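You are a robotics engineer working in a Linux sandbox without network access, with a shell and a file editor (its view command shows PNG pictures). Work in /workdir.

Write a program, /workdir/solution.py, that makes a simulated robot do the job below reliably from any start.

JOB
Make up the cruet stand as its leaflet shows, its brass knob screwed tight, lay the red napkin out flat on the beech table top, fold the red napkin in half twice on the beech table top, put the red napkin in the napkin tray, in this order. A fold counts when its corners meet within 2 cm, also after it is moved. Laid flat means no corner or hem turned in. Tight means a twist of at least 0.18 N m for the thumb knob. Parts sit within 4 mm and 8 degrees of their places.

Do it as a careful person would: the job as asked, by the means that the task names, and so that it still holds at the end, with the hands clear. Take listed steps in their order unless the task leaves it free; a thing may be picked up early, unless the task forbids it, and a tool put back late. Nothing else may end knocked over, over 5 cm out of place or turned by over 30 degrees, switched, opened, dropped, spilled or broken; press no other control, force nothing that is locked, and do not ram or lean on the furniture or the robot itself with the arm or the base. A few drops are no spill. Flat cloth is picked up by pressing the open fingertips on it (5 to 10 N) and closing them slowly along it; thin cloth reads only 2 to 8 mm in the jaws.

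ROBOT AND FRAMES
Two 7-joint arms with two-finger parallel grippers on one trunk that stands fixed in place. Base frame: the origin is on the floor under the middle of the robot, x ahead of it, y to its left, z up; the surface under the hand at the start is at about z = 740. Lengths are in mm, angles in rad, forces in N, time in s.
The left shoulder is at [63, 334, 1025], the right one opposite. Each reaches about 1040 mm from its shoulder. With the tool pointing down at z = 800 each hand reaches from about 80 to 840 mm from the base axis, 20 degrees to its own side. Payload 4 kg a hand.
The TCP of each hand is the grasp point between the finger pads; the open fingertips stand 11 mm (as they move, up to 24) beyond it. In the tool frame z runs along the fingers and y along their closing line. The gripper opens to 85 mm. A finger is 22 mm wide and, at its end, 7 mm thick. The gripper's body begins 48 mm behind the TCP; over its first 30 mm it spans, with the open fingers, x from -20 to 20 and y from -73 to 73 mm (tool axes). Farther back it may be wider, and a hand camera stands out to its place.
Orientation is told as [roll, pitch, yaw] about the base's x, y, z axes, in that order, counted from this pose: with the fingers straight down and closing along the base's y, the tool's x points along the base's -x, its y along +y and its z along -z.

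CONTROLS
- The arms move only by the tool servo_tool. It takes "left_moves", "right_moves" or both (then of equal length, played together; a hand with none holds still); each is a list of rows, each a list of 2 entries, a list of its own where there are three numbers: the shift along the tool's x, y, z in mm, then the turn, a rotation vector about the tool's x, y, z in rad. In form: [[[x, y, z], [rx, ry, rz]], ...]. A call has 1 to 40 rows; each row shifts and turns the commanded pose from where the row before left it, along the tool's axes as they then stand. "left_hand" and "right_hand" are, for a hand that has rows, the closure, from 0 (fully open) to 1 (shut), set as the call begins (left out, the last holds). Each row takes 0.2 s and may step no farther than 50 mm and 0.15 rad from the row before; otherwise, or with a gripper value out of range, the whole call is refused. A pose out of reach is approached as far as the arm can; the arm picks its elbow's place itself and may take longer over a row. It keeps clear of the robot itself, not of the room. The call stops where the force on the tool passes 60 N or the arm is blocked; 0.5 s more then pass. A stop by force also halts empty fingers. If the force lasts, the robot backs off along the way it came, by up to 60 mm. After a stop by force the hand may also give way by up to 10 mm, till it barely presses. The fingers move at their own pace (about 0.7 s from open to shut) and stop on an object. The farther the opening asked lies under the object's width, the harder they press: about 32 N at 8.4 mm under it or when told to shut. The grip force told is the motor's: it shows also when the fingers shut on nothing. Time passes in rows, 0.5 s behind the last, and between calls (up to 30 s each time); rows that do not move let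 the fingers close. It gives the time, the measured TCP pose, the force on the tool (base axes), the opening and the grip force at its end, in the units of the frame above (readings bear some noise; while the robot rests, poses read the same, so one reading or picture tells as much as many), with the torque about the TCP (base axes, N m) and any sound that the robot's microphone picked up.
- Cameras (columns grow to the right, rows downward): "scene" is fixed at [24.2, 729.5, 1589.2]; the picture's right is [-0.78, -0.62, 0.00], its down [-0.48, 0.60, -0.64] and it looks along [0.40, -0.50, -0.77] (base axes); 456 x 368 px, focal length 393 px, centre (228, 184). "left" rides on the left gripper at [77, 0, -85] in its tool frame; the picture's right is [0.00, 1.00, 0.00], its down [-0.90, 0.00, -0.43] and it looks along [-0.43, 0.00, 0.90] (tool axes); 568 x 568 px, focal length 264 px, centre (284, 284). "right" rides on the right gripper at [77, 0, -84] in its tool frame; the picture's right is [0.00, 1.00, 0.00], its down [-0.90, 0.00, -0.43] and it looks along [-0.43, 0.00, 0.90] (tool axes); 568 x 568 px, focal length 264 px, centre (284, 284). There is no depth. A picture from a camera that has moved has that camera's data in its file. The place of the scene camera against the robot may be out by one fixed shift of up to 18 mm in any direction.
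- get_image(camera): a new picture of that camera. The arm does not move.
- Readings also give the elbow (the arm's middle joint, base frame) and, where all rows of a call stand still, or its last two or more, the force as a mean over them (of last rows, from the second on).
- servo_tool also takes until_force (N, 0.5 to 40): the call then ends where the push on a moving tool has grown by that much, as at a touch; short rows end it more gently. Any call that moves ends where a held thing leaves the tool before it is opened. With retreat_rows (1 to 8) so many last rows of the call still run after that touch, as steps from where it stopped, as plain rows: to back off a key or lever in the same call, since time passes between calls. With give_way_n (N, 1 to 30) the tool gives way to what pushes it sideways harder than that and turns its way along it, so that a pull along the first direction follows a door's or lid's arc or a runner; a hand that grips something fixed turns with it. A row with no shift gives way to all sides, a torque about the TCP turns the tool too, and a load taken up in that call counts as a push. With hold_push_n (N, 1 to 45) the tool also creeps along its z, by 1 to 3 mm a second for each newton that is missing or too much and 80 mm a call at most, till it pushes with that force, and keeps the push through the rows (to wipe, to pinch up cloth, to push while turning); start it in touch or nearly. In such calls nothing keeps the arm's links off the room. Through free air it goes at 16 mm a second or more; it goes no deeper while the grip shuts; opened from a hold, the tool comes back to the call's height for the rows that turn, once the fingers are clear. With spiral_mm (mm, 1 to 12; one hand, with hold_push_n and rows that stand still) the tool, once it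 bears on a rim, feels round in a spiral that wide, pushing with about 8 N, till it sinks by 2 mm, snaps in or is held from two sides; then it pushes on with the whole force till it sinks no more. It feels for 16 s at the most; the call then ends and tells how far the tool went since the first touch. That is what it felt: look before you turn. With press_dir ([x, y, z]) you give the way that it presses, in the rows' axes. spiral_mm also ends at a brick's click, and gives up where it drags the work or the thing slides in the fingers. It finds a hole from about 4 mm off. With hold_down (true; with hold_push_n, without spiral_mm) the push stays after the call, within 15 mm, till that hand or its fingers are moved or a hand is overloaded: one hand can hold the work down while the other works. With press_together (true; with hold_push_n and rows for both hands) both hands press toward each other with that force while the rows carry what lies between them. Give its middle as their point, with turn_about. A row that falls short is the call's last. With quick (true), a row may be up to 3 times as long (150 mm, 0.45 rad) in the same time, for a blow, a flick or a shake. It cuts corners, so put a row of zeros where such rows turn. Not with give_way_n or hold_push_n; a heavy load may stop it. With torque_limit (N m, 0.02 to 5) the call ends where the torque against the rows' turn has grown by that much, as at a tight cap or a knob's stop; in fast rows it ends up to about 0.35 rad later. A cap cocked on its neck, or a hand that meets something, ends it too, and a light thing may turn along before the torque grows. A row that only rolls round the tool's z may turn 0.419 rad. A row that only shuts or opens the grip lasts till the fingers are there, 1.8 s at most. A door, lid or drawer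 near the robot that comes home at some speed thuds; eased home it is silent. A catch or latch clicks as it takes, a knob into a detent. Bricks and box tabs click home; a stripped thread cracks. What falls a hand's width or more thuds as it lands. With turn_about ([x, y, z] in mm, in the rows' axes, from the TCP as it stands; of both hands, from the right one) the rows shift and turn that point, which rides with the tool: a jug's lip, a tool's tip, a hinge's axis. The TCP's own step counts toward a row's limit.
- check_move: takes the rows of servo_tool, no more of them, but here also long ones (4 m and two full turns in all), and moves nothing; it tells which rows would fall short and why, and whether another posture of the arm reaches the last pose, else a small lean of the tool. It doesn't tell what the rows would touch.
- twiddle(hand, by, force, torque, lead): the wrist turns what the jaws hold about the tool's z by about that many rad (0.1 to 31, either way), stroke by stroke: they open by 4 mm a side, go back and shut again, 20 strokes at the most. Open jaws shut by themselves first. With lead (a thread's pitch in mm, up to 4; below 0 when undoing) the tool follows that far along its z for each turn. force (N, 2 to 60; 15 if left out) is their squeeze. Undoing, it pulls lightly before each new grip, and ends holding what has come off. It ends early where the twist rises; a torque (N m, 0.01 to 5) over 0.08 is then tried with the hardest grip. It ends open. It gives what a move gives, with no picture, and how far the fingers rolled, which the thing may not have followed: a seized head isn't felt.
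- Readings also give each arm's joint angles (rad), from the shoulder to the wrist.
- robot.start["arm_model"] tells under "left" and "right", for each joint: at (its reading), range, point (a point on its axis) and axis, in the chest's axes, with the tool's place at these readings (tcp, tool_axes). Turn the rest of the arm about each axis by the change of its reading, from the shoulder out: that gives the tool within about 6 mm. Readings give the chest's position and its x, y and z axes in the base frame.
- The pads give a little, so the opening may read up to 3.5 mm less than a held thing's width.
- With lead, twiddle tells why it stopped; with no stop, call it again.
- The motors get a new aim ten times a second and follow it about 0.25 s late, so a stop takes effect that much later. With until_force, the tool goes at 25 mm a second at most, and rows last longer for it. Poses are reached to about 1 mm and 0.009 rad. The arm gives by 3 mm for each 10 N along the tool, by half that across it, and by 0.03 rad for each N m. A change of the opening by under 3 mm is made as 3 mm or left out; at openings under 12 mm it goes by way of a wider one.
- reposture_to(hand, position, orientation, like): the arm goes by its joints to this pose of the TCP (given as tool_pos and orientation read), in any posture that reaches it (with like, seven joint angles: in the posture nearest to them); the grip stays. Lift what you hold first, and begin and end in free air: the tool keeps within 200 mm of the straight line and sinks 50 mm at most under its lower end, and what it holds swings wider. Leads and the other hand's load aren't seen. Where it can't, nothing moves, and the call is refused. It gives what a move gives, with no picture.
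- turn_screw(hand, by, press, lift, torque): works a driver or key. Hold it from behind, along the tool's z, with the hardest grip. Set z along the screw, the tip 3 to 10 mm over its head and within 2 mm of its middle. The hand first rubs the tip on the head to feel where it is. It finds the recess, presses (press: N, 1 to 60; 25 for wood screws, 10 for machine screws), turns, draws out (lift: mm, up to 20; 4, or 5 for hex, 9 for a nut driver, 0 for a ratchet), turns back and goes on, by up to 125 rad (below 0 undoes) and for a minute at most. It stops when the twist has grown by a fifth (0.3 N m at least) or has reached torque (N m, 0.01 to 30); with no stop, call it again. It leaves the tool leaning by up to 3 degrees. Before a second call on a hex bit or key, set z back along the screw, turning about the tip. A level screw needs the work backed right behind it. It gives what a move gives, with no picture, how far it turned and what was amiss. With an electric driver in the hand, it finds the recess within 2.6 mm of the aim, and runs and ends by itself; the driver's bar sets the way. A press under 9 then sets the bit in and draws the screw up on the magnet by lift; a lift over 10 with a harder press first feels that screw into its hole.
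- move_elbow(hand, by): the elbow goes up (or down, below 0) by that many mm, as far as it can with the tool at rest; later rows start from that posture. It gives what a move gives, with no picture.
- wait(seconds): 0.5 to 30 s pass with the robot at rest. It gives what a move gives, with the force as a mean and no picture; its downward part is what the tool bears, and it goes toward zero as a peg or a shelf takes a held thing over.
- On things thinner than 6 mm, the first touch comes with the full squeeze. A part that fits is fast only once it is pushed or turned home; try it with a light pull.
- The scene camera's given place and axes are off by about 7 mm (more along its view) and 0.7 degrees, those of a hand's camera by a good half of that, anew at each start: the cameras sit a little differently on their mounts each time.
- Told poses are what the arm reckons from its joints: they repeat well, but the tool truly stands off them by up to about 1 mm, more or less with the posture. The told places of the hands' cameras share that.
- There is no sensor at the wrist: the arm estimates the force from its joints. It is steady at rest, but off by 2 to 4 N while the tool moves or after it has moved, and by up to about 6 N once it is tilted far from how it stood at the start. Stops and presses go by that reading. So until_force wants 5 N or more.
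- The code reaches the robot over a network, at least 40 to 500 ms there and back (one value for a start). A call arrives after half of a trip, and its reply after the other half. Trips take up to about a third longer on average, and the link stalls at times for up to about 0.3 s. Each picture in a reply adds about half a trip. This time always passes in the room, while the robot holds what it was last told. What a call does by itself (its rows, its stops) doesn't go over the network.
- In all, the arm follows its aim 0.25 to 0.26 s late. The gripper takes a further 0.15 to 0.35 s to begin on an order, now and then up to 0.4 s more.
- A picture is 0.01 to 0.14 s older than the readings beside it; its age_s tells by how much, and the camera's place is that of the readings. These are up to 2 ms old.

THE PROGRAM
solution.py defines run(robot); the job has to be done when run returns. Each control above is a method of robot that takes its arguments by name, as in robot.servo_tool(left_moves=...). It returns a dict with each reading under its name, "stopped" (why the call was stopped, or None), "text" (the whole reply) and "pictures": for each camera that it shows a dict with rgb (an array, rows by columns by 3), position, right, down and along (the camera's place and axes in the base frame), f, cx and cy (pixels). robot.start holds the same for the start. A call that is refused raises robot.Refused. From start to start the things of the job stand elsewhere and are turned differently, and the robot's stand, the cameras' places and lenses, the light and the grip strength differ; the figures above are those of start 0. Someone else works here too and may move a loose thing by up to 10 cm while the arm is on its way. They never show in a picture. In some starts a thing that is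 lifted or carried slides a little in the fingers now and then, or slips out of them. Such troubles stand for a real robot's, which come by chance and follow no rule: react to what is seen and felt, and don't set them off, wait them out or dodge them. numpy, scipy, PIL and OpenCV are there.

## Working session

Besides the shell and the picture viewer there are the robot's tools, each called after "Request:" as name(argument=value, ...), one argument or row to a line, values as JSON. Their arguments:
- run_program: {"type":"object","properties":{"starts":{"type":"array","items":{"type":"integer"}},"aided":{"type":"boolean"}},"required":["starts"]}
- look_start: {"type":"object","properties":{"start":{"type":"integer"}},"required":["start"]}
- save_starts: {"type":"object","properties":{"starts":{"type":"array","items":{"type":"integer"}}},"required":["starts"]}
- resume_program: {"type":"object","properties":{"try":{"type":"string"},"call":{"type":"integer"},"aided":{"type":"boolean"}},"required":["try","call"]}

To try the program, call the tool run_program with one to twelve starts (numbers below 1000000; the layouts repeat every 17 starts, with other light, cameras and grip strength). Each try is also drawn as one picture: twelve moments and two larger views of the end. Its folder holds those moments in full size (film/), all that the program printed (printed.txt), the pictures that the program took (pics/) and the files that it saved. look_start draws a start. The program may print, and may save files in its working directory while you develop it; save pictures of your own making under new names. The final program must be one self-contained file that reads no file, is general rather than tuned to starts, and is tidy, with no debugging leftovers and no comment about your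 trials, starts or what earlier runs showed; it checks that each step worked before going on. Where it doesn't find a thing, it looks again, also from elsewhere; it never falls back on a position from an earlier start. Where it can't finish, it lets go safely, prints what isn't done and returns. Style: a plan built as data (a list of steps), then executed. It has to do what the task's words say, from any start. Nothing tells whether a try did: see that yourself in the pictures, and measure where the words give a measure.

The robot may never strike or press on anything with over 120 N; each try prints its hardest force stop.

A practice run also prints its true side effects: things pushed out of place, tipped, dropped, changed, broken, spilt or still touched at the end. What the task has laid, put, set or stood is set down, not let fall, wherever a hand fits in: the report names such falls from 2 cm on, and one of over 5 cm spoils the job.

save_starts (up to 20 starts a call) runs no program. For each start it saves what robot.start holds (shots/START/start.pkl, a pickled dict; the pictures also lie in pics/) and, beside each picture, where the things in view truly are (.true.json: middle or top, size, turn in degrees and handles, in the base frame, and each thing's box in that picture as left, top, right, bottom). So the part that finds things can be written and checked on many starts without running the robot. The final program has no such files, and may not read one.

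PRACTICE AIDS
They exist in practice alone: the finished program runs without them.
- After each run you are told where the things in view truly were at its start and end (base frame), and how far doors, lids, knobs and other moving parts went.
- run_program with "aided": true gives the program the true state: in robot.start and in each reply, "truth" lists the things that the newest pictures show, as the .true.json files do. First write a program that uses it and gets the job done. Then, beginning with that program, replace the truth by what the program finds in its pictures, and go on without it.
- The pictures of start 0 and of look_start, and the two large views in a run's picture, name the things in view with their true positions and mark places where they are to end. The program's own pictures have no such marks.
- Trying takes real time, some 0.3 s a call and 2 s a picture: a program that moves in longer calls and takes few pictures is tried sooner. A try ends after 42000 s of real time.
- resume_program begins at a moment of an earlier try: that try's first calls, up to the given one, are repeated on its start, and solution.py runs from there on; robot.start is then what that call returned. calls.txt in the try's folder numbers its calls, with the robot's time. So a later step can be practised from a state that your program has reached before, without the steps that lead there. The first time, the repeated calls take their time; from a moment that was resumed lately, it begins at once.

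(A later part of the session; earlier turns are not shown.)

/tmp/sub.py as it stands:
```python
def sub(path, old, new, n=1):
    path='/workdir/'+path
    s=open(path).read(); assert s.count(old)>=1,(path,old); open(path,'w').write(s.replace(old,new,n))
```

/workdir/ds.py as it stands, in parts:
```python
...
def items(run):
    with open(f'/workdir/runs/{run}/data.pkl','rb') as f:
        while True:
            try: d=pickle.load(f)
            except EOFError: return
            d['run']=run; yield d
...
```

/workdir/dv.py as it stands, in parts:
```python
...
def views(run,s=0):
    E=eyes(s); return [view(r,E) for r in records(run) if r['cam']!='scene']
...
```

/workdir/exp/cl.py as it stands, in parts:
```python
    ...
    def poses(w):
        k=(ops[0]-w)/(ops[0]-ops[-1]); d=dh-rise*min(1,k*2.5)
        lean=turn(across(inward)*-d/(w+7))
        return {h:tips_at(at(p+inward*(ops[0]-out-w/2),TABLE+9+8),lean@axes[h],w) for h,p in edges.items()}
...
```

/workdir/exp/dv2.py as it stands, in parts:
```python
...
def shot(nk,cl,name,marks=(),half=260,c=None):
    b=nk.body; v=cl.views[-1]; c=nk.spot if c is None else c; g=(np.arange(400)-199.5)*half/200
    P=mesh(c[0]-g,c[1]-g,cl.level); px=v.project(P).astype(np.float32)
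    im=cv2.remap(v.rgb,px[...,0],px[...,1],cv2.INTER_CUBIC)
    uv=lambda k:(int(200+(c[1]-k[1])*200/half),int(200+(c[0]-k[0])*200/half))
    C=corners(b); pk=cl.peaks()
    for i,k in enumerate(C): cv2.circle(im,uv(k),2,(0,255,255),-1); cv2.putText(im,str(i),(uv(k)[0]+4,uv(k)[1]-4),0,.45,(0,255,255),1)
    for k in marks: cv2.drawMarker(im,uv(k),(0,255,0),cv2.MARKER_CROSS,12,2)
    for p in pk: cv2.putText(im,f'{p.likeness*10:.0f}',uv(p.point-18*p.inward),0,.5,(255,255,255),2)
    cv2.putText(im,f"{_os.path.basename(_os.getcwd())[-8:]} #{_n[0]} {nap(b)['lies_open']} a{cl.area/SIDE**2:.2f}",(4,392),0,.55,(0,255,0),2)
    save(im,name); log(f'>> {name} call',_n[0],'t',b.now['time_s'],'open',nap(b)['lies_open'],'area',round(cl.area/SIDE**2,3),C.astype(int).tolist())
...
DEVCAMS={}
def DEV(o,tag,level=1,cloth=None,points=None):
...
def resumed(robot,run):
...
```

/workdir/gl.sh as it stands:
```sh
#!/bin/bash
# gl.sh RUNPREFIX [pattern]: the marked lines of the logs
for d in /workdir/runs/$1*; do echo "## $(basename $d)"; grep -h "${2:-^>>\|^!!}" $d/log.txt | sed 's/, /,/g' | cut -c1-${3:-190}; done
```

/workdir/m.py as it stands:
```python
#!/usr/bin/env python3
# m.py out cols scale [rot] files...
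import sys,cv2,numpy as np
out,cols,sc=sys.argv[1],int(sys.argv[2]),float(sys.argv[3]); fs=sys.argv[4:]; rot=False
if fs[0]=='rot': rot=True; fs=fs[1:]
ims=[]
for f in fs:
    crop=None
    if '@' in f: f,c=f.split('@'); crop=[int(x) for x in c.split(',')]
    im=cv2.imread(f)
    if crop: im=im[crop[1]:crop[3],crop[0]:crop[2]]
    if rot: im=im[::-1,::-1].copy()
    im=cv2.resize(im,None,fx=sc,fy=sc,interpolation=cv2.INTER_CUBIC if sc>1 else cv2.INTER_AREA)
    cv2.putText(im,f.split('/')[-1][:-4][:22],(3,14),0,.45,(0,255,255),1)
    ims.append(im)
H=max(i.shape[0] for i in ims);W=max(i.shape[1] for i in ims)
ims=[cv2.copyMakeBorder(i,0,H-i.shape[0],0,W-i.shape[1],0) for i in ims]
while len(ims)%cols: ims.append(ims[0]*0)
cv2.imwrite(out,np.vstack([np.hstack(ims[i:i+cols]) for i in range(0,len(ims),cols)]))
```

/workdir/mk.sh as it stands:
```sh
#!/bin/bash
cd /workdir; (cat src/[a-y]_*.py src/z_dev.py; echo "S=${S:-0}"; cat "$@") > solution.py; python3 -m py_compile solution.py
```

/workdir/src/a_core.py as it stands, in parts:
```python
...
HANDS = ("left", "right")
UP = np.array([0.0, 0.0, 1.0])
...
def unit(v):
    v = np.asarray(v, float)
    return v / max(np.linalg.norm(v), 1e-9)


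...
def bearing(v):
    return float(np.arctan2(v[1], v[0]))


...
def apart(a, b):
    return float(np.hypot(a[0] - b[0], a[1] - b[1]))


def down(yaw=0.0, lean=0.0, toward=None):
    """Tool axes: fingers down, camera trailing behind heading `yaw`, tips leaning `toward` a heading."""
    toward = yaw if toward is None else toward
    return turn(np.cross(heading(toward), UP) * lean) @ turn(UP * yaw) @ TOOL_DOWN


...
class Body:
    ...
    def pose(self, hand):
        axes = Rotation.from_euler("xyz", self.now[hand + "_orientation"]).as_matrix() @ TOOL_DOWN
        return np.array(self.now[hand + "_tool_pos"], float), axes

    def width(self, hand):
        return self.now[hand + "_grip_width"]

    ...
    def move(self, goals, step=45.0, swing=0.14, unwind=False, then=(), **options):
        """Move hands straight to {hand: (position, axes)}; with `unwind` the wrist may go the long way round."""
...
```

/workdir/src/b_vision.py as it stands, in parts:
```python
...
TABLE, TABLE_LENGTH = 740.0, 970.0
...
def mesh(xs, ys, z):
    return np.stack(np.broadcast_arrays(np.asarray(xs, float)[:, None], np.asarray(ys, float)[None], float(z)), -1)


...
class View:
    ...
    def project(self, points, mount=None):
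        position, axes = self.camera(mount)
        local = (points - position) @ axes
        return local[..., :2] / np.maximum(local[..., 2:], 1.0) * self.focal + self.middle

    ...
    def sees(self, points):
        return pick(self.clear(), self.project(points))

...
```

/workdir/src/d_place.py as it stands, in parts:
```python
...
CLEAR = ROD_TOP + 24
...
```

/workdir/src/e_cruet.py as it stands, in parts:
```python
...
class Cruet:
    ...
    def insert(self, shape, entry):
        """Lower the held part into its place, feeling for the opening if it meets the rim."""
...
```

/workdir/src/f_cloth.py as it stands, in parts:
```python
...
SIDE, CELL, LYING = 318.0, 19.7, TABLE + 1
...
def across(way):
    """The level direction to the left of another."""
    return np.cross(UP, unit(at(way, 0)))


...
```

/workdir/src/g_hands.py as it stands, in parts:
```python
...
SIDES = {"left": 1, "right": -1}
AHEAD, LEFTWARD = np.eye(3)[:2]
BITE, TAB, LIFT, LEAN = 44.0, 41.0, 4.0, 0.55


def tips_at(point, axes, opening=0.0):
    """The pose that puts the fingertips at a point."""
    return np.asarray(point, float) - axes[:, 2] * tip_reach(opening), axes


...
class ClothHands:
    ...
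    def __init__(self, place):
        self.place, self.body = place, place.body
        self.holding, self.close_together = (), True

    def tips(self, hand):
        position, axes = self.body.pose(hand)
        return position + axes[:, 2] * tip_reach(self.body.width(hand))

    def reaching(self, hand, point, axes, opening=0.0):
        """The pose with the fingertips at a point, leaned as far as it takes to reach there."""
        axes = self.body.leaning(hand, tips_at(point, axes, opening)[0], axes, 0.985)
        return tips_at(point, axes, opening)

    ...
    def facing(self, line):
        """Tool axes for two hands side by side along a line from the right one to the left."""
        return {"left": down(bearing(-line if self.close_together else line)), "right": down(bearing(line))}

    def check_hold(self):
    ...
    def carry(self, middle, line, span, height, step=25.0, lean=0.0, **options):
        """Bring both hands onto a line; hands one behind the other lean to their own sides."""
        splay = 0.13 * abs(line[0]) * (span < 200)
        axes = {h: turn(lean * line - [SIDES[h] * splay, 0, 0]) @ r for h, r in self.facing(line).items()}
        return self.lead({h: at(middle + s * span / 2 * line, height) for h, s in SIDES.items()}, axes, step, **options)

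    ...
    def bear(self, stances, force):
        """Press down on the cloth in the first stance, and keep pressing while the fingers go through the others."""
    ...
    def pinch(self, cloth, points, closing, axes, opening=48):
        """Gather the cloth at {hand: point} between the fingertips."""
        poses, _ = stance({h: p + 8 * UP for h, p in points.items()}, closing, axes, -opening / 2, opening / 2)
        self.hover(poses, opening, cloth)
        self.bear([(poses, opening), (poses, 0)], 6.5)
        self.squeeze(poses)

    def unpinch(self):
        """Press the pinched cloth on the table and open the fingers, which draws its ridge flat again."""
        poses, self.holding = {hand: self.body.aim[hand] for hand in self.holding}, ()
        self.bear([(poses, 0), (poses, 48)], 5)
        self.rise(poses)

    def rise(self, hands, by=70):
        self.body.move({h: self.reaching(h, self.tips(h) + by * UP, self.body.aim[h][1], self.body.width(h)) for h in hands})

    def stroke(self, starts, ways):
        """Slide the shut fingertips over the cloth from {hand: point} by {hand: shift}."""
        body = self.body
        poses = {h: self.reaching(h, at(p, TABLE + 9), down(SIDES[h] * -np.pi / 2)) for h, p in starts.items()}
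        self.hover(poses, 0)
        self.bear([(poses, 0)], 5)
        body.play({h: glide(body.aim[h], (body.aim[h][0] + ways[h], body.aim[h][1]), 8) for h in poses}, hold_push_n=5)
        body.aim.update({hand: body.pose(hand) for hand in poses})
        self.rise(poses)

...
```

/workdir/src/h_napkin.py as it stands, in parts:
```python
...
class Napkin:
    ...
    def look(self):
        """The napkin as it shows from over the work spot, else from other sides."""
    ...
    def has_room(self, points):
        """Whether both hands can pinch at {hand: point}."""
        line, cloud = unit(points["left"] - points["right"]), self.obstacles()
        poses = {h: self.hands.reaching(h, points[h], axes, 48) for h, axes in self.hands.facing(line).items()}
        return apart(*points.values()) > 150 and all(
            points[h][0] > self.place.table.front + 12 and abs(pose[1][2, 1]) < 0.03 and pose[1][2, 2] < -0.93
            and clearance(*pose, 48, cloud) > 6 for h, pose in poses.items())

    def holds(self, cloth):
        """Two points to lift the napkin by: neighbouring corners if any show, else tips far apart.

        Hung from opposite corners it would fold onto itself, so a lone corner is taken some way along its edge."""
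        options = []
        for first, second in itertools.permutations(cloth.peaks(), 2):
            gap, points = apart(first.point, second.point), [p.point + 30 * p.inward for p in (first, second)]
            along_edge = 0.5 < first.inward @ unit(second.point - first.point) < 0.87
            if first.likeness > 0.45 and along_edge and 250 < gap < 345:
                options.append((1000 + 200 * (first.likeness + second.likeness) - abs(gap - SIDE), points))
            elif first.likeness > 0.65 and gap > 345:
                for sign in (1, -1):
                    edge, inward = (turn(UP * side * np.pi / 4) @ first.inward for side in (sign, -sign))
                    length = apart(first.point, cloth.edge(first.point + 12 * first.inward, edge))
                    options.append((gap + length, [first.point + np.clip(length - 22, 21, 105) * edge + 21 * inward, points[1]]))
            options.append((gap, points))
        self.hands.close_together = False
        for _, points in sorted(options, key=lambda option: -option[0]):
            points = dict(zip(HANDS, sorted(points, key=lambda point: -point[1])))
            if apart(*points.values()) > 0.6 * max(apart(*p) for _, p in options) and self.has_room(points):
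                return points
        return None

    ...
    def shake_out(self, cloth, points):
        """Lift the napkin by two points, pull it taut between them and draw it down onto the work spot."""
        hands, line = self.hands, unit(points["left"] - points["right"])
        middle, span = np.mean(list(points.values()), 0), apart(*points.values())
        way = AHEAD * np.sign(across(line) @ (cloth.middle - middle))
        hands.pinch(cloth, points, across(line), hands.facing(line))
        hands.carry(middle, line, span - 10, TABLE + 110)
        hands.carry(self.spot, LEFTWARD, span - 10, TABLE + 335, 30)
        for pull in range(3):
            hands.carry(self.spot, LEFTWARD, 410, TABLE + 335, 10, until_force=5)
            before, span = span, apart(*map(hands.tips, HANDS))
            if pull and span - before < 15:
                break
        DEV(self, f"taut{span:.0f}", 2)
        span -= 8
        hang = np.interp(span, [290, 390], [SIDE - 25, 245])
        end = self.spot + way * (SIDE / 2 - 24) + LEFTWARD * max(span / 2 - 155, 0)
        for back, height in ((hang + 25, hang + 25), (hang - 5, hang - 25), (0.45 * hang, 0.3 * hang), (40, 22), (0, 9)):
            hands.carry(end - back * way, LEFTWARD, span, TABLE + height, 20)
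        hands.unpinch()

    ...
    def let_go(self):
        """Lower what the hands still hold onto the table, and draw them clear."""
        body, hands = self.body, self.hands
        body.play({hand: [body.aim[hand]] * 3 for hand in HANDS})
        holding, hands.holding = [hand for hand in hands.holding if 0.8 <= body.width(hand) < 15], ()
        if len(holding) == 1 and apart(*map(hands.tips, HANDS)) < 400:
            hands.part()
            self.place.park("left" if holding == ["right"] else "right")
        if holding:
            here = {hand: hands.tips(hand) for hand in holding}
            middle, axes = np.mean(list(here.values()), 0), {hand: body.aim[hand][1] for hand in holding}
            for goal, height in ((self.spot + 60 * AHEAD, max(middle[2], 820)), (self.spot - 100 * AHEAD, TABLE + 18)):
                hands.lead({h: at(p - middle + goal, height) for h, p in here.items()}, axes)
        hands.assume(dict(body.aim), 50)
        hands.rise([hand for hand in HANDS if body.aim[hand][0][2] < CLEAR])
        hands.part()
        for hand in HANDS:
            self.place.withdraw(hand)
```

```bash
cd /workdir
python3 - <<'E'
import sys; sys.path.insert(0,'/tmp')
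from sub import sub
sub('src/g_hands.py','''        """Tool axes for two hands side by side along a line from the right one to the left."""
        return {"left": down(bearing(-line if self.close_together else line)), "right": down(bearing(line))}
''','''        """Tool axes for two hands on a line from the right one to the left; the cameras go between them if they can."""
        return {h: down(bearing(line * sign * (-1 if self.close_together else 1))) for h, sign in SIDES.items()}
''')
sub('src/g_hands.py','''        self.body.move({h: self.reaching(h, self.tips(h) + by * UP, self.body.aim[h][1], self.body.width(h)) for h in hands})
''','''        self.body.move({h: self.reaching(h, self.tips(h) + by * UP, self.body.aim[h][1], self.body.width(h)) for h in hands})
''')
sub('src/g_hands.py','''        self.bear([(poses, 0), (poses, 48)], 5)
''','''        DEV(self, "laid", 2)
        self.bear([(poses, 0), (poses, 50)], 6)
        DEV(self, "unpinched", 2)
''')
sub('src/g_hands.py','down(SIDES[h] * -np.pi / 2)','down(SIDES[h] * np.pi / 2)')
sub('src/h_napkin.py','''        hands.rise([hand for hand in HANDS if body.aim[hand][0][2] < CLEAR])
''','''        hands.rise(HANDS, 60)
''')
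sub('src/h_napkin.py','apart(*points.values()) > 150 and all(','apart(*points.values()) > 222 and all(')
sub('src/h_napkin.py','''            along_edge = 0.5 < first.inward @ unit(second.point - first.point) < 0.87
            if first.likeness > 0.45 and along_edge and 250 < gap < 345:
                options.append((1000 + 200 * (first.likeness + second.likeness) - abs(gap - SIDE), points))
''','''            line = unit(second.point - first.point)
            if (first.likeness > 0.45 or cloth.area > 0.65 * SIDE ** 2) and 0.45 < first.inward @ line < 0.9 and 250 < gap < 345:
                inward = 36 * across(line) * np.sign(across(line) @ first.inward)
                options.append((1000 + 200 * (first.likeness + second.likeness) - abs(gap - SIDE) / 2,
                                [first.point + inward + 18 * line, second.point + inward - 18 * line]))
''')
sub('src/h_napkin.py','''        hands.carry(middle, line, span - 10, TABLE + 110)
        hands.carry(self.spot, LEFTWARD, span - 10, TABLE + 335, 30)
        for pull in range(3):
            hands.carry(self.spot, LEFTWARD, 410, TABLE + 335, 10, until_force=5)
''','''        hands.carry(middle, line, span, TABLE + 110)
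        hands.carry(self.spot, LEFTWARD, span, TABLE + 320, 30)
        for pull in range(3):
            hands.carry(self.spot, LEFTWARD, 410, TABLE + 320, 10, until_force=5)
''')
sub('src/h_napkin.py','''        hang = np.interp(span, [290, 390], [SIDE - 25, 245])
        end = self.spot + way * (SIDE / 2 - 24) + LEFTWARD * max(span / 2 - 155, 0)
        for back, height in ((hang + 25, hang + 25), (hang - 5, hang - 25), (0.45 * hang, 0.3 * hang), (40, 22), (0, 9)):
            hands.carry(end - back * way, LEFTWARD, span, TABLE + height, 20)
''','''        hang = np.interp(span, [290, 390], [SIDE - 58, 225])
        start = self.spot - way * (hang - 60) + LEFTWARD * max(span / 2 - 155, 0)
        start[0] = max(start[0], 305)
        for along, height in ((0, hang + 30), (25, hang - 25), (0.46 * hang, 0.58 * hang), (hang - 30, 60),
                              (hang + 30, 30), (hang + 66, 26), (hang + 60, 9)):
            hands.carry(start + along * way, LEFTWARD, span, TABLE + height, 20)
''')
E
cat > exp/j2.py <<'E'
DEVCAMS.update(laid='l',unpinched='l')
def run(robot):
    nk,b=resumed(robot,'094')
    for i in range(2):
        cl=nk.look(); pts=nk.holds(cl); DEV(nk,'look',1,cl,pts); nk.shake_out(cl,pts)
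    cl=nk.look(); DEV(nk,'look',1,cl,None)
E
S=4 ./mk.sh exp/dv2.py exp/j2.py
```

```text
(no output)
```

Request:
resume_program(
  try="094_start4",
  call=392,
  aided=true,
)

```text
start 4: the program ran to its end; ended at 958 s after 69 calls; force stops 0; side effects: none; picture: runs/095_start4/film.png
truly, at the start (base frame, mm): cruet stand middle [565.0, 253.0, 803.0], turned -69.0 degrees; handle post middle [419.0, 491.0, 796.0], turned -93.0 degrees; salt shaker middle [400.0, 207.0, 778.0], turned 45.0 degrees; pepper shaker middle [279.0, 488.0, 778.0], turned 118.0 degrees; sesame oil cruet middle [468.0, 397.0, 784.0], turned -160.0 degrees; rice vinegar cruet middle [373.0, 306.0, 784.0], turned 91.0 degrees; thumb knob middle [346.0, 537.0, 756.0], turned 165.0 degrees; red napkin middle [661.0, -243.0, 770.0], its own corners [[610.0, -124.0, 759.0], [573.0, -307.0, 756.0], [730.0, -357.0, 757.0], [742.0, -178.0, 757.0]], 32% lying open; beech table top top [598.0, 50.0, 740.0], turned -90.0 degrees; napkin tray top [408.0, -270.0, 745.0], turned -90.0 degrees; linen basket middle [659.0, -244.0, 758.0], turned -95.0 degrees; peg board middle [389.0, 492.0, 755.0], turned -93.0 degrees; napkin tray middle [408.0, -270.0, 754.0], turned -90.0 degrees; leaflet middle [800.0, 292.0, 873.0], turned -86.0 degrees
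truly, at the end (base frame, mm): cruet stand middle [563.0, 441.0, 803.0], turned -69.0 degrees; handle post middle [562.0, 441.0, 810.0], turned -75.0 degrees; salt shaker middle [512.0, 462.0, 790.0], turned 30.0 degrees; pepper shaker middle [540.0, 390.0, 790.0], turned -159.0 degrees; sesame oil cruet middle [584.0, 491.0, 796.0], turned 87.0 degrees; rice vinegar cruet middle [614.0, 418.0, 796.0], turned -120.0 degrees; thumb knob middle [563.0, 441.0, 865.0], turned 165.0 degrees; red napkin middle [545.0, 65.0, 743.0], its own corners [[373.0, 212.0, 741.0], [421.0, -102.0, 741.0], [655.0, -72.0, 741.0], [659.0, 236.0, 741.0]], 86% lying open; beech table top top [598.0, 50.0, 740.0], turned -90.0 degrees; napkin tray top [408.0, -270.0, 745.0], turned -90.0 degrees; linen basket middle [657.0, -244.0, 758.0], turned -94.0 degrees; peg board middle [389.0, 492.0, 755.0], turned -92.0 degrees; napkin tray middle [408.0, -270.0, 754.0], turned -90.0 degrees
```

```bash
cd /workdir; ./gl.sh 095; python3 m.py v/a.png 4 0.8 $(for f in runs/095*/s[0-9]*.png; do case $f in *look*) echo $f;; *) echo $f@84,60,484,460;; esac; done)
```

```text
## 095_start4
>> look call 3 t 832.8 open 0.85 area 0.803 [[355,261,741],[347,-54,741],[597,-79,741],[622,207,741]]
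>>   same 0.76 0.04
>>   taut286
>>   laid     #26 [[373,224,741],[347,-81,741],[557,-80,741],[582,219,741]] tips [([360,215,748],2.0),([359,-64,750],2.0)]
>>   unpinched #29 [[344,224,741],[349,-85,741],[556,-80,741],[582,219,741]] tips [([360,215,743],50.5),([360,-65,743],50.5)]
>> look call 35 t 893.9 open 0.78 area 0.752 [[342,225,741],[334,-84,741],[556,-80,741],[582,219,741]]
>>   same 0.73 0.03
>>   taut291
>>   laid     #58 [[375,211,741],[420,-102,741],[631,-73,741],[635,238,741]] tips [([625,216,750],2.0),([624,-68,749],2.0)]
>>   unpinched #61 [[373,212,741],[421,-102,741],[656,-73,740],[650,238,740]] tips [([625,217,742],50.5),([625,-67,742],50.8)]
>> look call 69 t 958.4 open 0.86 area 0.821 [[373,212,741],[421,-102,741],[655,-72,741],[659,236,741]]
```

View /workdir/v/a.png

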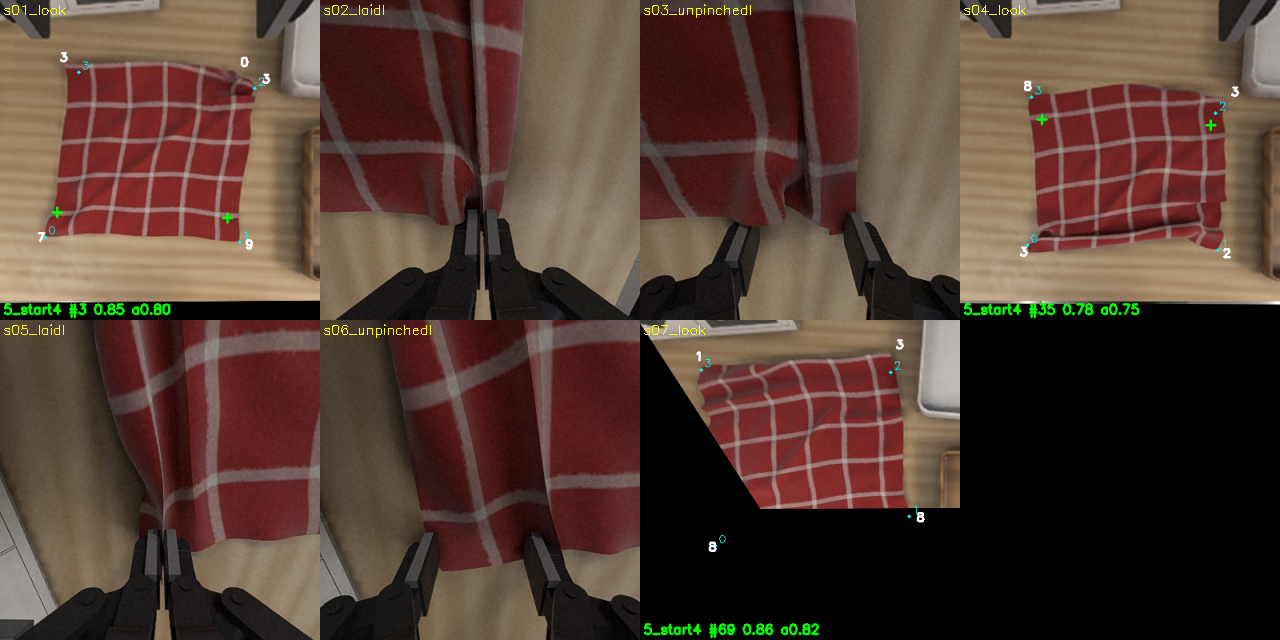

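```bash
cd /workdir; ls runs/024*/ runs/025*/ | tr '\n' ' '; cat runs/024*/printed.txt | cut -c1-220 | tail -12; sed -n '/^def run/,$p' runs/024*/solution.py 2>/dev/null | cut -c1-220; python3 m.py v/a.png 3 1.2 runs/095*/s04*.png $(ls runs/024*/s[0-9]*.png | head -5)
```

```text
runs/024_start0/: calls.txt data.pkl film film.png log.txt pics printed.txt s01_begin.png s02_pinched.png s03_up.png s04_taut.png s05_far.png s06_laid.png s07_opened.png s08_end.png solution.py  runs/025_start0/: calls.txt data.pkl film film.png log.txt pics printed.txt solution.py begin call 4 open 0.84 [[645, 264, 741], [368, 227, 742], [372, -65, 741], [647, -43, 741]] sides [307, 279, 292, 275] diag [427, 388]
pinched [('left', 2.3), ('right', 2.3)]
sep 220.95542593242064 219.9379198139973
end call 31 open 0.95 [[672, 238, 741], [378, 204, 741], [346, -61, 741], [661, -79, 741]] sides [317, 295, 266, 315] diag [442, 400]
def run(robot):
    b=Body(robot); c=(500,70)
    C=top(b,'begin',c)
    e=unit(at(C[1]-C[2],0)); n=np.array([e[1],-e[0],0])
    pts={'left':C[1]-e*34+n*8,'right':C[2]+e*34+n*8}
    R={h:paxes(b,h,pts[h],bearing(e),np.pi) for h in HANDS}; Y={h:round(yaw_of(R[h])/np.pi)*np.pi for h in HANDS}
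    pinch(b,pts,R); snap(b,'pinched','left')
    sep=tipsep(b); yc=70
    both(b,420,yc,900,sep-10,Y,step=25); both(b,560,yc,1085,sep-10,Y,step=30); snap(b,'up')
    both(b,560,yc,1085,sep+80,Y,step=10,until_force=5); s=tipsep(b); print('sep',sep,s); s-=12; snap(b,'taut')
    both(b,730,yc,1060,s,Y,step=25); snap(b,'far')
    both(b,640,yc,980,s,Y,step=20); both(b,480,yc,810,s,Y,step=20); both(b,400,yc,765,s,Y,step=20); both(b,360,yc,749,s,Y,step=10); snap(b,'laid','left')
    unpinch(b,HANDS); snap(b,'opened','left')
    rise(b,HANDS,60)
    top(b,'end',c)
```

View /workdir/v/a.png

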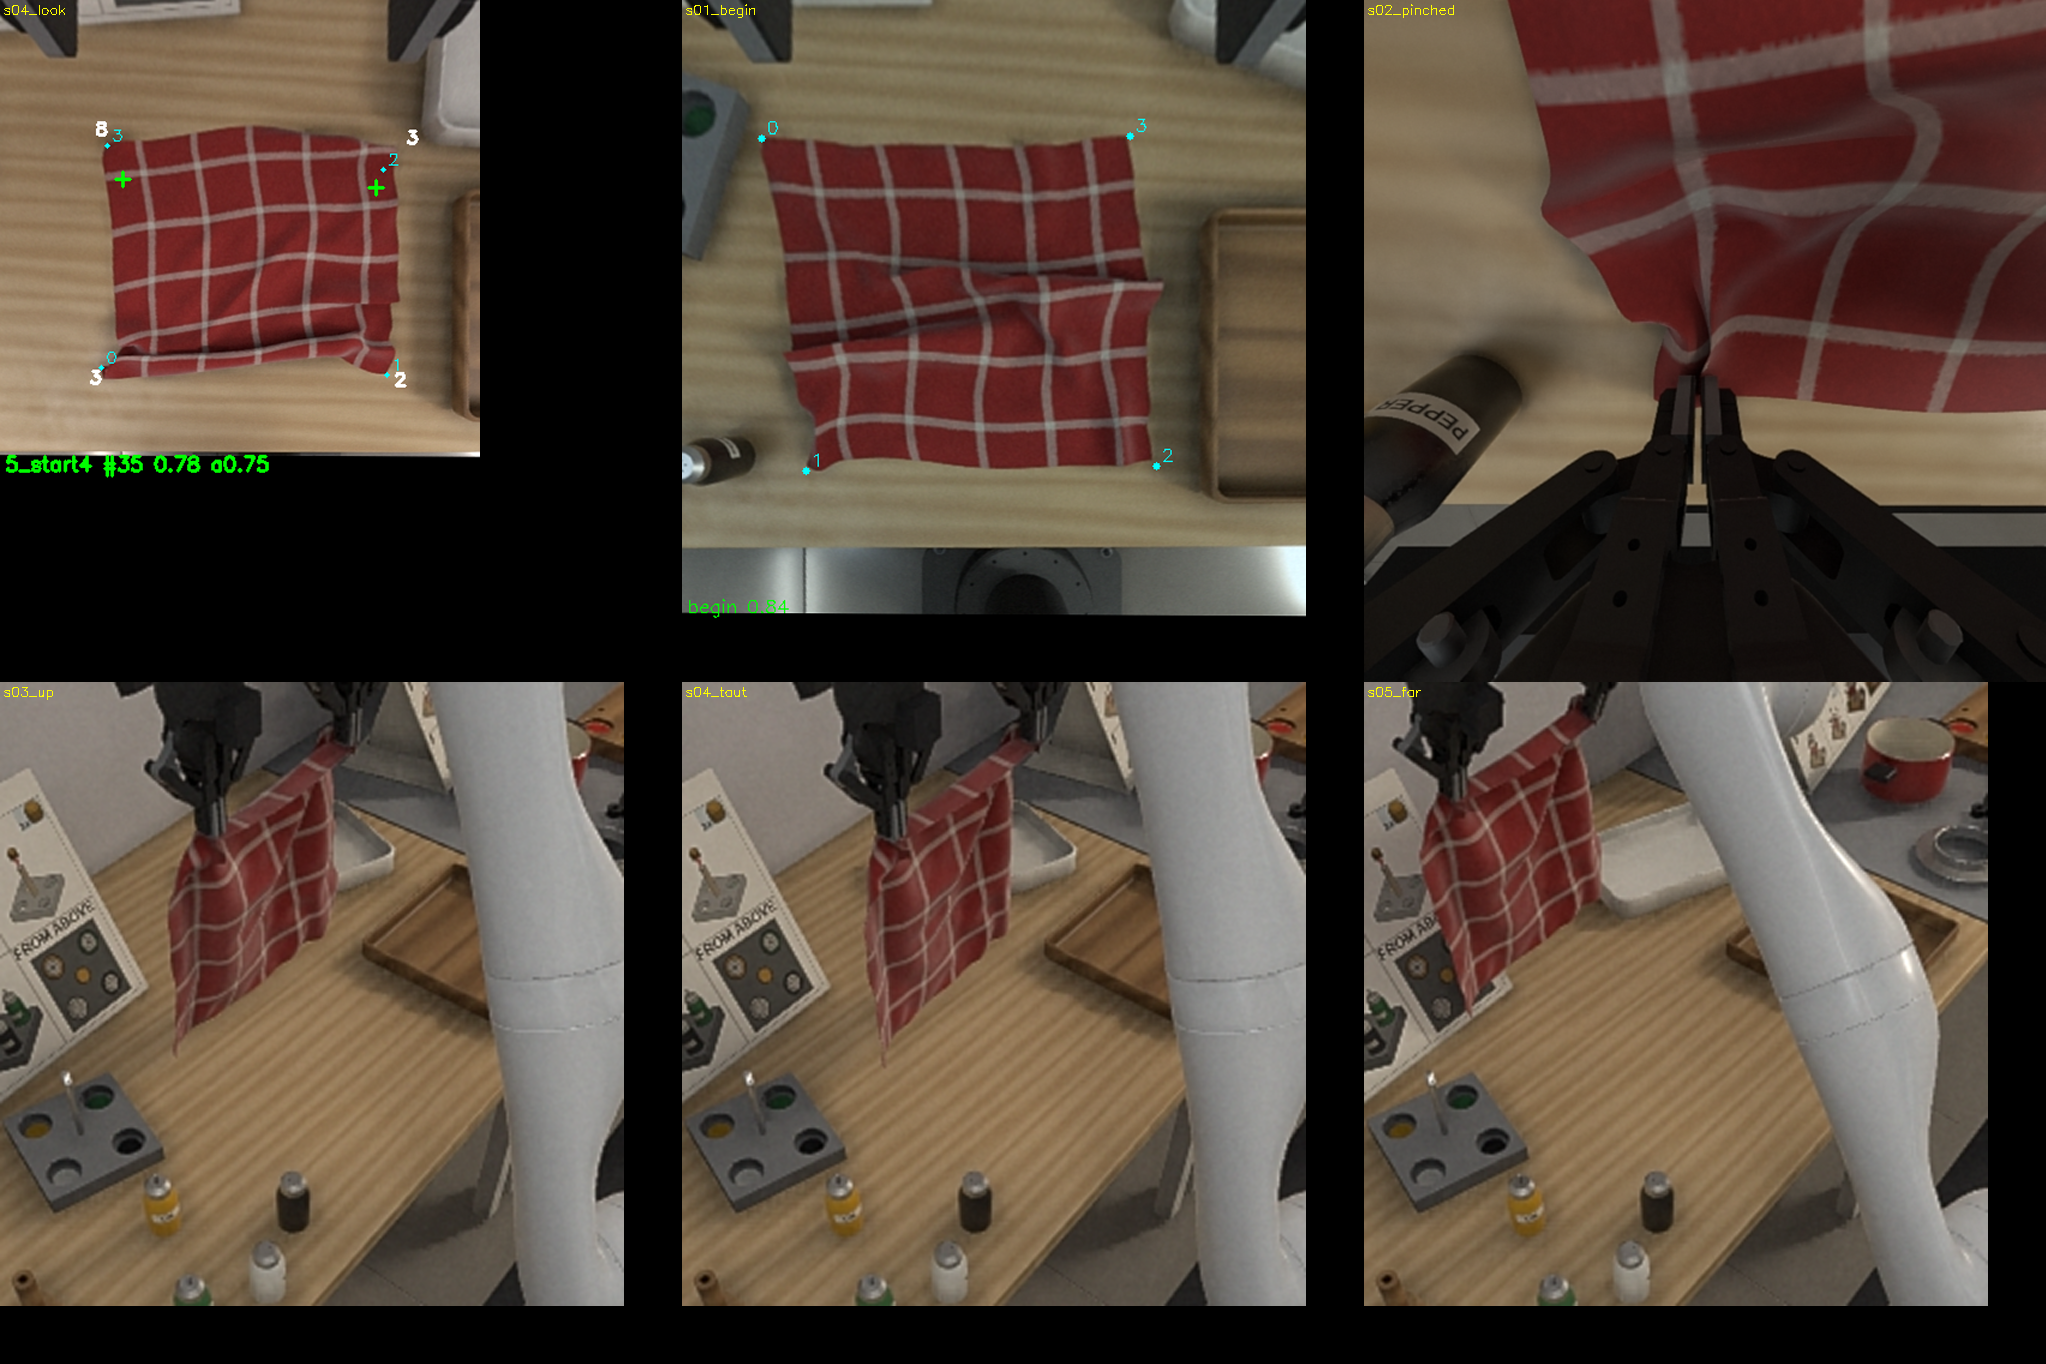

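```bash
cd /workdir
python3 - <<'E'
import sys; sys.path.insert(0,'/tmp')
from sub import sub
sub('src/g_hands.py','self.holding, self.close_together = (), True','self.holding, self.yaws = (), CAMERAS_IN')
sub('src/g_hands.py','''BITE, TAB, LIFT, LEAN = 44.0, 41.0, 4.0, 0.55
''','''BITE, TAB, LIFT, LEAN = 44.0, 41.0, 4.0, 0.55

# How two hands are turned against the line between them: closing along it, or across it with the cameras in or out.
IN_LINE = {"left": np.pi / 2, "right": np.pi / 2}
CAMERAS_IN = {"left": 0.0, "right": np.pi}
CAMERAS_OUT = {"left": np.pi, "right": 0.0}
''')
sub('src/g_hands.py','''        """Tool axes for two hands on a line from the right one to the left; the cameras go between them if they can."""
        return {h: down(bearing(line * sign * (-1 if self.close_together else 1))) for h, sign in SIDES.items()}
''','''        """Tool axes for two hands on a line from the right one to the left."""
        return {hand: down(bearing(line) + yaw) for hand, yaw in self.yaws.items()}
''')
sub('src/g_hands.py','''        """Press the pinched cloth on the table and open the fingers, which draws its ridge flat again."""
        poses, self.holding = {hand: self.body.aim[hand] for hand in self.holding}, ()
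        DEV(self, "laid", 2)
        self.bear([(poses, 0), (poses, 50)], 6)
''','''        """Press the pinched corners on the table and open the fingers outward, which draws their ridges flat."""
        poses, self.holding = dict(self.body.aim), ()
        DEV(self, "laid", 2)
        self.bear([({h: (p + SIDES[h] * opening / 2 * LEFTWARD, r) for h, (p, r) in poses.items()}, opening)
                   for opening in (0, 18, 36, 52)], 6)
''')
sub('src/h_napkin.py','apart(*points.values()) > 222 and all(','apart(*points.values()) > 170 and all(')
sub('src/h_napkin.py','abs(pose[1][2, 1]) < 0.03 and pose[1][2, 2] < -0.93','abs(pose[1][2, 1]) < 0.05 and pose[1][2, 2] < -0.93')
sub('src/h_napkin.py','[p.point + 30 * p.inward for p in (first, second)]','[p.point + 36 * p.inward for p in (first, second)]')
sub('src/h_napkin.py','inward = 36 * across(line)','inward = 10 * across(line)')
sub('src/h_napkin.py','[first.point + inward + 18 * line, second.point + inward - 18 * line]','[first.point + inward + 35 * line, second.point + inward - 35 * line]')
sub('src/h_napkin.py','* edge + 21 * inward, points[1]]','* edge + 26 * inward, points[1]]')
sub('src/h_napkin.py','self.hands.close_together = False','self.hands.yaws = IN_LINE')
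sub('src/h_napkin.py','hands.pinch(cloth, points, across(line), hands.facing(line))','hands.pinch(cloth, points, line, hands.facing(line))')
sub('src/h_napkin.py','''        span -= 8
        hang = np.interp(span, [290, 390], [SIDE - 58, 225])
        start = self.spot - way * (hang - 60) + LEFTWARD * max(span / 2 - 155, 0)
''','''        span -= 8
        hang = np.interp(span, [240, 340], [SIDE - 25, 235])
        start = self.spot - way * (hang - 90) + LEFTWARD * max(span / 2 - 130, 0)
''')
sub('src/h_napkin.py','(hang + 30, 30), (hang + 66, 26), (hang + 60, 9)):','(hang + 20, 26), (hang + 55, 10)):')
sub('src/h_napkin.py','''hands.carry(self.spot, LEFTWARD, span, TABLE + 320, 30)''','''hands.carry(self.spot, LEFTWARD, span, TABLE + 335, 30)''')
sub('src/h_napkin.py','''hands.carry(self.spot, LEFTWARD, 410, TABLE + 320,''','''hands.carry(self.spot, LEFTWARD, 390, TABLE + 335,''')
sub('exp/dv2.py','''    b=nk.body; v=cl.views[-1]; c=nk.spot if c is None else c; g=(np.arange(400)-199.5)*half/200
    P=mesh(c[0]-g,c[1]-g,cl.level); px=v.project(P).astype(np.float32)
    im=cv2.remap(v.rgb,px[...,0],px[...,1],cv2.INTER_CUBIC)
''','''    b=nk.body; c=nk.spot+[30,0,0] if c is None else c; g=(np.arange(400)-199.5)*half/200
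    P=mesh(c[0]-g,c[1]-g,cl.level); im=np.zeros((400,400,3),np.uint8)
    for v in cl.views[::-1]:
        px=v.project(P).astype(np.float32); m=v.sees(P)>0.5
        im[m]=cv2.remap(v.rgb,px[...,0],px[...,1],cv2.INTER_CUBIC)[m]
''')
E
S=4 ./mk.sh exp/dv2.py exp/j2.py
```

```text
(no output)
```

Request:
resume_program(
  try="094_start4",
  call=392,
  aided=true,
)

```text
start 4: the program ran to its end; ended at 954 s after 71 calls; force stops 0; side effects: none; picture: runs/096_start4/film.png
truly, at the start (base frame, mm): cruet stand middle [565.0, 253.0, 803.0], turned -69.0 degrees; handle post middle [419.0, 491.0, 796.0], turned -93.0 degrees; salt shaker middle [400.0, 207.0, 778.0], turned 45.0 degrees; pepper shaker middle [279.0, 488.0, 778.0], turned 118.0 degrees; sesame oil cruet middle [468.0, 397.0, 784.0], turned -160.0 degrees; rice vinegar cruet middle [373.0, 306.0, 784.0], turned 91.0 degrees; thumb knob middle [346.0, 537.0, 756.0], turned 165.0 degrees; red napkin middle [661.0, -243.0, 770.0], its own corners [[610.0, -124.0, 759.0], [573.0, -307.0, 756.0], [730.0, -357.0, 757.0], [742.0, -178.0, 757.0]], 32% lying open; beech table top top [598.0, 50.0, 740.0], turned -90.0 degrees; napkin tray top [408.0, -270.0, 745.0], turned -90.0 degrees; linen basket middle [659.0, -244.0, 758.0], turned -95.0 degrees; peg board middle [389.0, 492.0, 755.0], turned -93.0 degrees; napkin tray middle [408.0, -270.0, 754.0], turned -90.0 degrees; leaflet middle [800.0, 292.0, 873.0], turned -86.0 degrees
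truly, at the end (base frame, mm): cruet stand middle [563.0, 441.0, 803.0], turned -69.0 degrees; handle post middle [562.0, 441.0, 810.0], turned -75.0 degrees; salt shaker middle [512.0, 462.0, 790.0], turned 30.0 degrees; pepper shaker middle [540.0, 390.0, 790.0], turned -159.0 degrees; sesame oil cruet middle [584.0, 491.0, 796.0], turned 87.0 degrees; rice vinegar cruet middle [614.0, 418.0, 796.0], turned -120.0 degrees; thumb knob middle [563.0, 441.0, 865.0], turned 165.0 degrees; red napkin middle [485.0, 65.0, 742.0], its own corners [[325.0, 238.0, 741.0], [321.0, -80.0, 741.0], [628.0, -98.0, 743.0], [640.0, 206.0, 741.0]], 97% lying open; beech table top top [598.0, 50.0, 740.0], turned -90.0 degrees; napkin tray top [408.0, -270.0, 745.0], turned -90.0 degrees; peg board middle [389.0, 492.0, 755.0], turned -92.0 degrees; leaflet middle [800.0, 292.0, 873.0], turned -86.0 degrees
```

```bash
cd /workdir; ./gl.sh 096; cat > mm.sh <<'E'
#!/bin/bash
# mm.sh RUN cols scale [name filter]: montage, hand pictures cropped
cd /workdir; rm -f v/a.png; python3 m.py v/a.png ${2:-4} ${3:-0.8} $(for f in runs/$1*/s[0-9]*$4*.png; do case $f in *[lr].png) echo $f@84,100,484,500;; *) echo $f;; esac; done)
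E
chmod +x mm.sh; ./mm.sh 096
```

```text
## 096_start4
>> look call 3 t 832.8 open 0.85 area 0.802 [[355,261,741],[347,-54,741],[597,-79,741],[622,207,741]]
>>   same 0.78 0.03
>>   taut228
>>   laid     #26 [[314,187,742],[322,-49,741],[631,-84,744],[621,222,741]] tips [([335,187,750],2.0),([337,-35,749],2.0)]
>>   unpinched #31 [[308,228,742],[320,-84,741],[630,-83,743],[618,222,741]] tips [([335,212,742],51.9),([334,-62,742],51.9)]
>> look call 37 t 893.8 open 0.97 area 0.935 [[307,229,741],[321,-84,741],[630,-83,743],[618,222,741]]
>>   same 0.79 0.04
>>   taut229
>>   laid     #59 [[322,202,741],[324,-49,741],[630,-102,744],[639,207,741]] tips [([337,188,749],2.0),([337,-36,751],2.0)]
>>   unpinched #64 [[325,238,741],[321,-80,741],[628,-98,743],[640,206,741]] tips [([336,214,742],51.9),([334,-62,742],51.9)]
>> look call 71 t 954.3 open 0.97 area 0.939 [[325,238,741],[321,-80,741],[628,-98,743],[640,206,741]]
```

View /workdir/v/a.png

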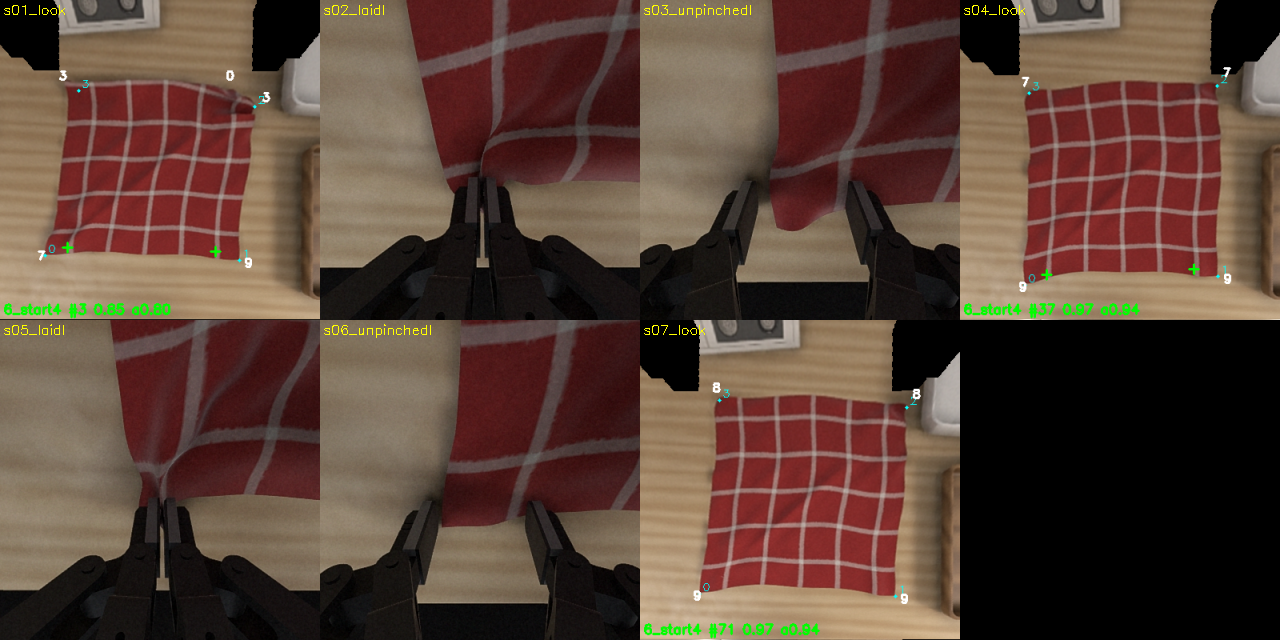

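```bash
cd /workdir
for r in 039 040 041 042 043 044 061 063 056 057; do echo "## $r"; tail -7 runs/$r*/printed.txt | sed 's/, /,/g' | cut -c1-170; done
```

```text
## 039
A20 [[634,131,741],[345,137,749],[331,131,741],[629,120,741]] gaps [289,298,12,17,303,284]
pinched [('left',3.3)]
B [[616,150,741],[374,154,750],[352,151,741],[614,135,741]] gaps [242,262,15,23,264,240]
790 [[596,158,741],[381,152,749],[351,145,741],[595,144,741]] gaps [215,244,14,31,245,214]
up [[483,151,792],[469,152,801],[472,137,758],[479,143,792]] gaps [16,35,8,45,38,16]
fold2 call 46 open 0.29 [[473,156,745],[467,153,755],[427,137,741],[464,141,741]] sides [17,12,45,37] diag [49,18]
fold2 [[473,156,745],[467,153,755],[427,137,741],[464,141,741]] gaps [12,37,17,45,49,18]
## 040
sep5 0-3 [11,18,-3] 1-2 [11,6,1] x [648,332,321,637] z [775,778,777,778] F [0.0,0.0,-2.0] 1.7 2.0
sep10 0-3 [11,19,-2] 1-2 [9,7,1] x [647,330,321,636] z [775,778,777,777] F [-0.0,0.0,-2.0] 1.7 2.0
sep0 0-3 [13,12,-3] 1-2 [12,5,1] x [648,332,320,635] z [776,778,777,779] F [2.0,1.0,1.0] 1.7 2.0
shaken 0-3 [11,7,-2] 1-2 [11,25,0] x [647,332,321,636] z [776,779,779,778] F [2.0,-0.0,-2.0] 1.7 2.0
laid 0-3 [11,38,0] 1-2 [11,6,5] x [649,333,322,638] z [741,746,741,741] F [-1.0,3.0,0.0] 1.7 2.0
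fold1 call 45 open 0.51 [[649,155,741],[333,156,746],[322,150,741],[637,117,741]] sides [39,316,13,316] diag [327,306]
fold1 0-3 [12,38,0] 1-2 [11,6,5] x [649,333,322,637] z [741,746,741,741] F [1.0,2.0,-2.0] 39.6 85.1
## 041
           ~~~~~~~~~^^^^^^^^^^^^^^^^^^^^^^^^^^^^^^^^^^^^^^^^^^^^^^^^^^^^^^^^^^^^^^^^^^^^^^^^^^^^^^^^^^
  File "solution.py",line 1590,in _play2
    try: return _play(self,*a,**k)
                ~~~~~^^^^^^^^^^^^^
  File "solution.py",line 190,in play
    raise OutOfReach(f"the {hand} hand cannot reach {np.round(aim_p)}")
<run_path>.OutOfReach: the right hand cannot reach [468.  86. 881.]
## 042
  File "solution.py",line 1625,in run
    cl=Cloth([w.look('right')],m+e*80); pts['right']=cl.on_stripe(pts['right'],e); print(pts)
                                                     ~~~~~~~~~~~~^^^^^^^^^^^^^^^^
  File "solution.py",line 1458,in on_stripe
    raise Failed("the napkin's middle stripe cannot be made out")
<run_path>.Failed: the napkin's middle stripe cannot be made out
## 043
[456.57793326  86.2040178  741.        ] {'right': array([452.57937956, 86.31157383,741.        ]),'left': array([597.9326589 , 78.90048864,741.        ])}
pinched [('left',3.3),('right',2.6)]
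B [[478,235,743],[469,226,751],[457,-50,741],[473,-50,741]] gaps [15,16,285,276,285,276]
790 [[474,220,743],[465,210,751],[457,-35,741],[473,-35,741]] gaps [15,16,255,245,255,245]
up [[478,165,773],[464,171,782],[476,142,779],[512,147,775]] gaps [17,36,38,31,23,54]
fold2 call 41 open 0.3 [[488,119,743],[470,108,750],[482,88,741],[533,94,741]] sides [51,22,25,51] diag [31,65]
fold2 [[488,119,743],[470,108,750],[482,88,741],[533,94,741]] gaps [22,51,51,25,31,65]
## 044
[450.70110324  90.86372476 741.        ] {'right': array([467.62773395, 87.90751556,741.        ]),'left': array([591.93482835, 79.06182269,741.        ])}
pinched [('left',1.7),('right',2.0)]
B [[467,236,744],[460,227,753],[451,-47,741],[461,-51,741]] gaps [14,10,287,274,283,278]
790 [[469,226,744],[458,211,750],[452,-39,741],[464,-42,741]] gaps [19,12,268,250,265,253]
up [[601,180,746],[460,147,781],[460,135,781],[573,110,741]] gaps [148,122,75,12,152,125]
fold2 call 33 open 0.33 [[622,141,746],[457,100,750],[461,90,741],[581,95,741]] sides [61,170,14,120] diag [168,124]
fold2 [[622,141,746],[457,100,750],[461,90,741],[581,95,741]] gaps [170,120,61,14,168,124]
## 061
           ~~~~~~~~~^^^^^^^^^^^^^^^^^^^^^^^^^^^^^^^^^^^^^^^^^^^^^^^^^^^^^^^^^^^^^^^^^^^^^^^^^^^^^^^^^^
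  File "solution.py",line 1733,in _play2
    try: return _play(self,*a,**k)
                ~~~~~^^^^^^^^^^^^^
  File "solution.py",line 194,in play
    raise Failed(stopped)
<run_path>.Failed: stopped in row 5 (right hand): the arm was blocked (forearm on the other arm); the commanded pose is now the measured one
## 063
b20      [613,166,741] [[-12,-16,0],[10,-34,0],[14,-26,0]] spread 35
b10      [609,165,741] [[-12,-17,0],[9,-35,0],[13,-27,0]] spread 36
b0       [598,168,741] [[-5,-20,0],[15,-38,0],[15,-27,0]] spread 40
opened   [598,168,741] [[-5,-20,0],[15,-38,0],[15,-27,0]] spread 40
fold2    [[598,168,741],[593,148,741],[613,130,741],[613,141,741]] gaps [20,11,30,26,40,21]
   call 55 t 510.3 open 0.28 area 0.261
end      [598,168,741] [[-5,-20,0],[15,-38,0],[15,-27,0]] spread 40
## 056
           ~~~~~~~~~^^^^^^^^^^^^^^^^^^^^^^^^^^^^^^^^^^^^^^^^^^^^^^^^^^^^^^^^^^^^^^^^^^^^^^^^^^^^^^^^^^
  File "solution.py",line 1691,in _play2
    try: return _play(self,*a,**k)
                ~~~~~^^^^^^^^^^^^^
  File "solution.py",line 190,in play
    raise OutOfReach(f"the {hand} hand cannot reach {np.round(aim_p)}")
<run_path>.OutOfReach: the left hand cannot reach [ 400.  420. 1080.]
## 057
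   tips [([401,421,1057],29.7),([458,-61,801],3.3)]
over     [[405,-66,742],[396,-74,752],[396,-60,749],[404,-79,774]] gaps [15,32,34,14,12,23]
   tips [([401,421,1057],29.7),([459,-180,797],3.3)]
inside   [[410,-143,750],[398,-157,751],[397,-147,762],[406,-172,763]] gaps [18,26,32,14,18,20]
   tips [([401,421,1057],29.7),([458,-276,759],3.3)]
tray     [[410,-143,750],[398,-157,751],[397,-147,761],[406,-172,763]] gaps [18,26,32,14,17,20]
   call 34 t 526.1 open 0.26 area 0.251
```

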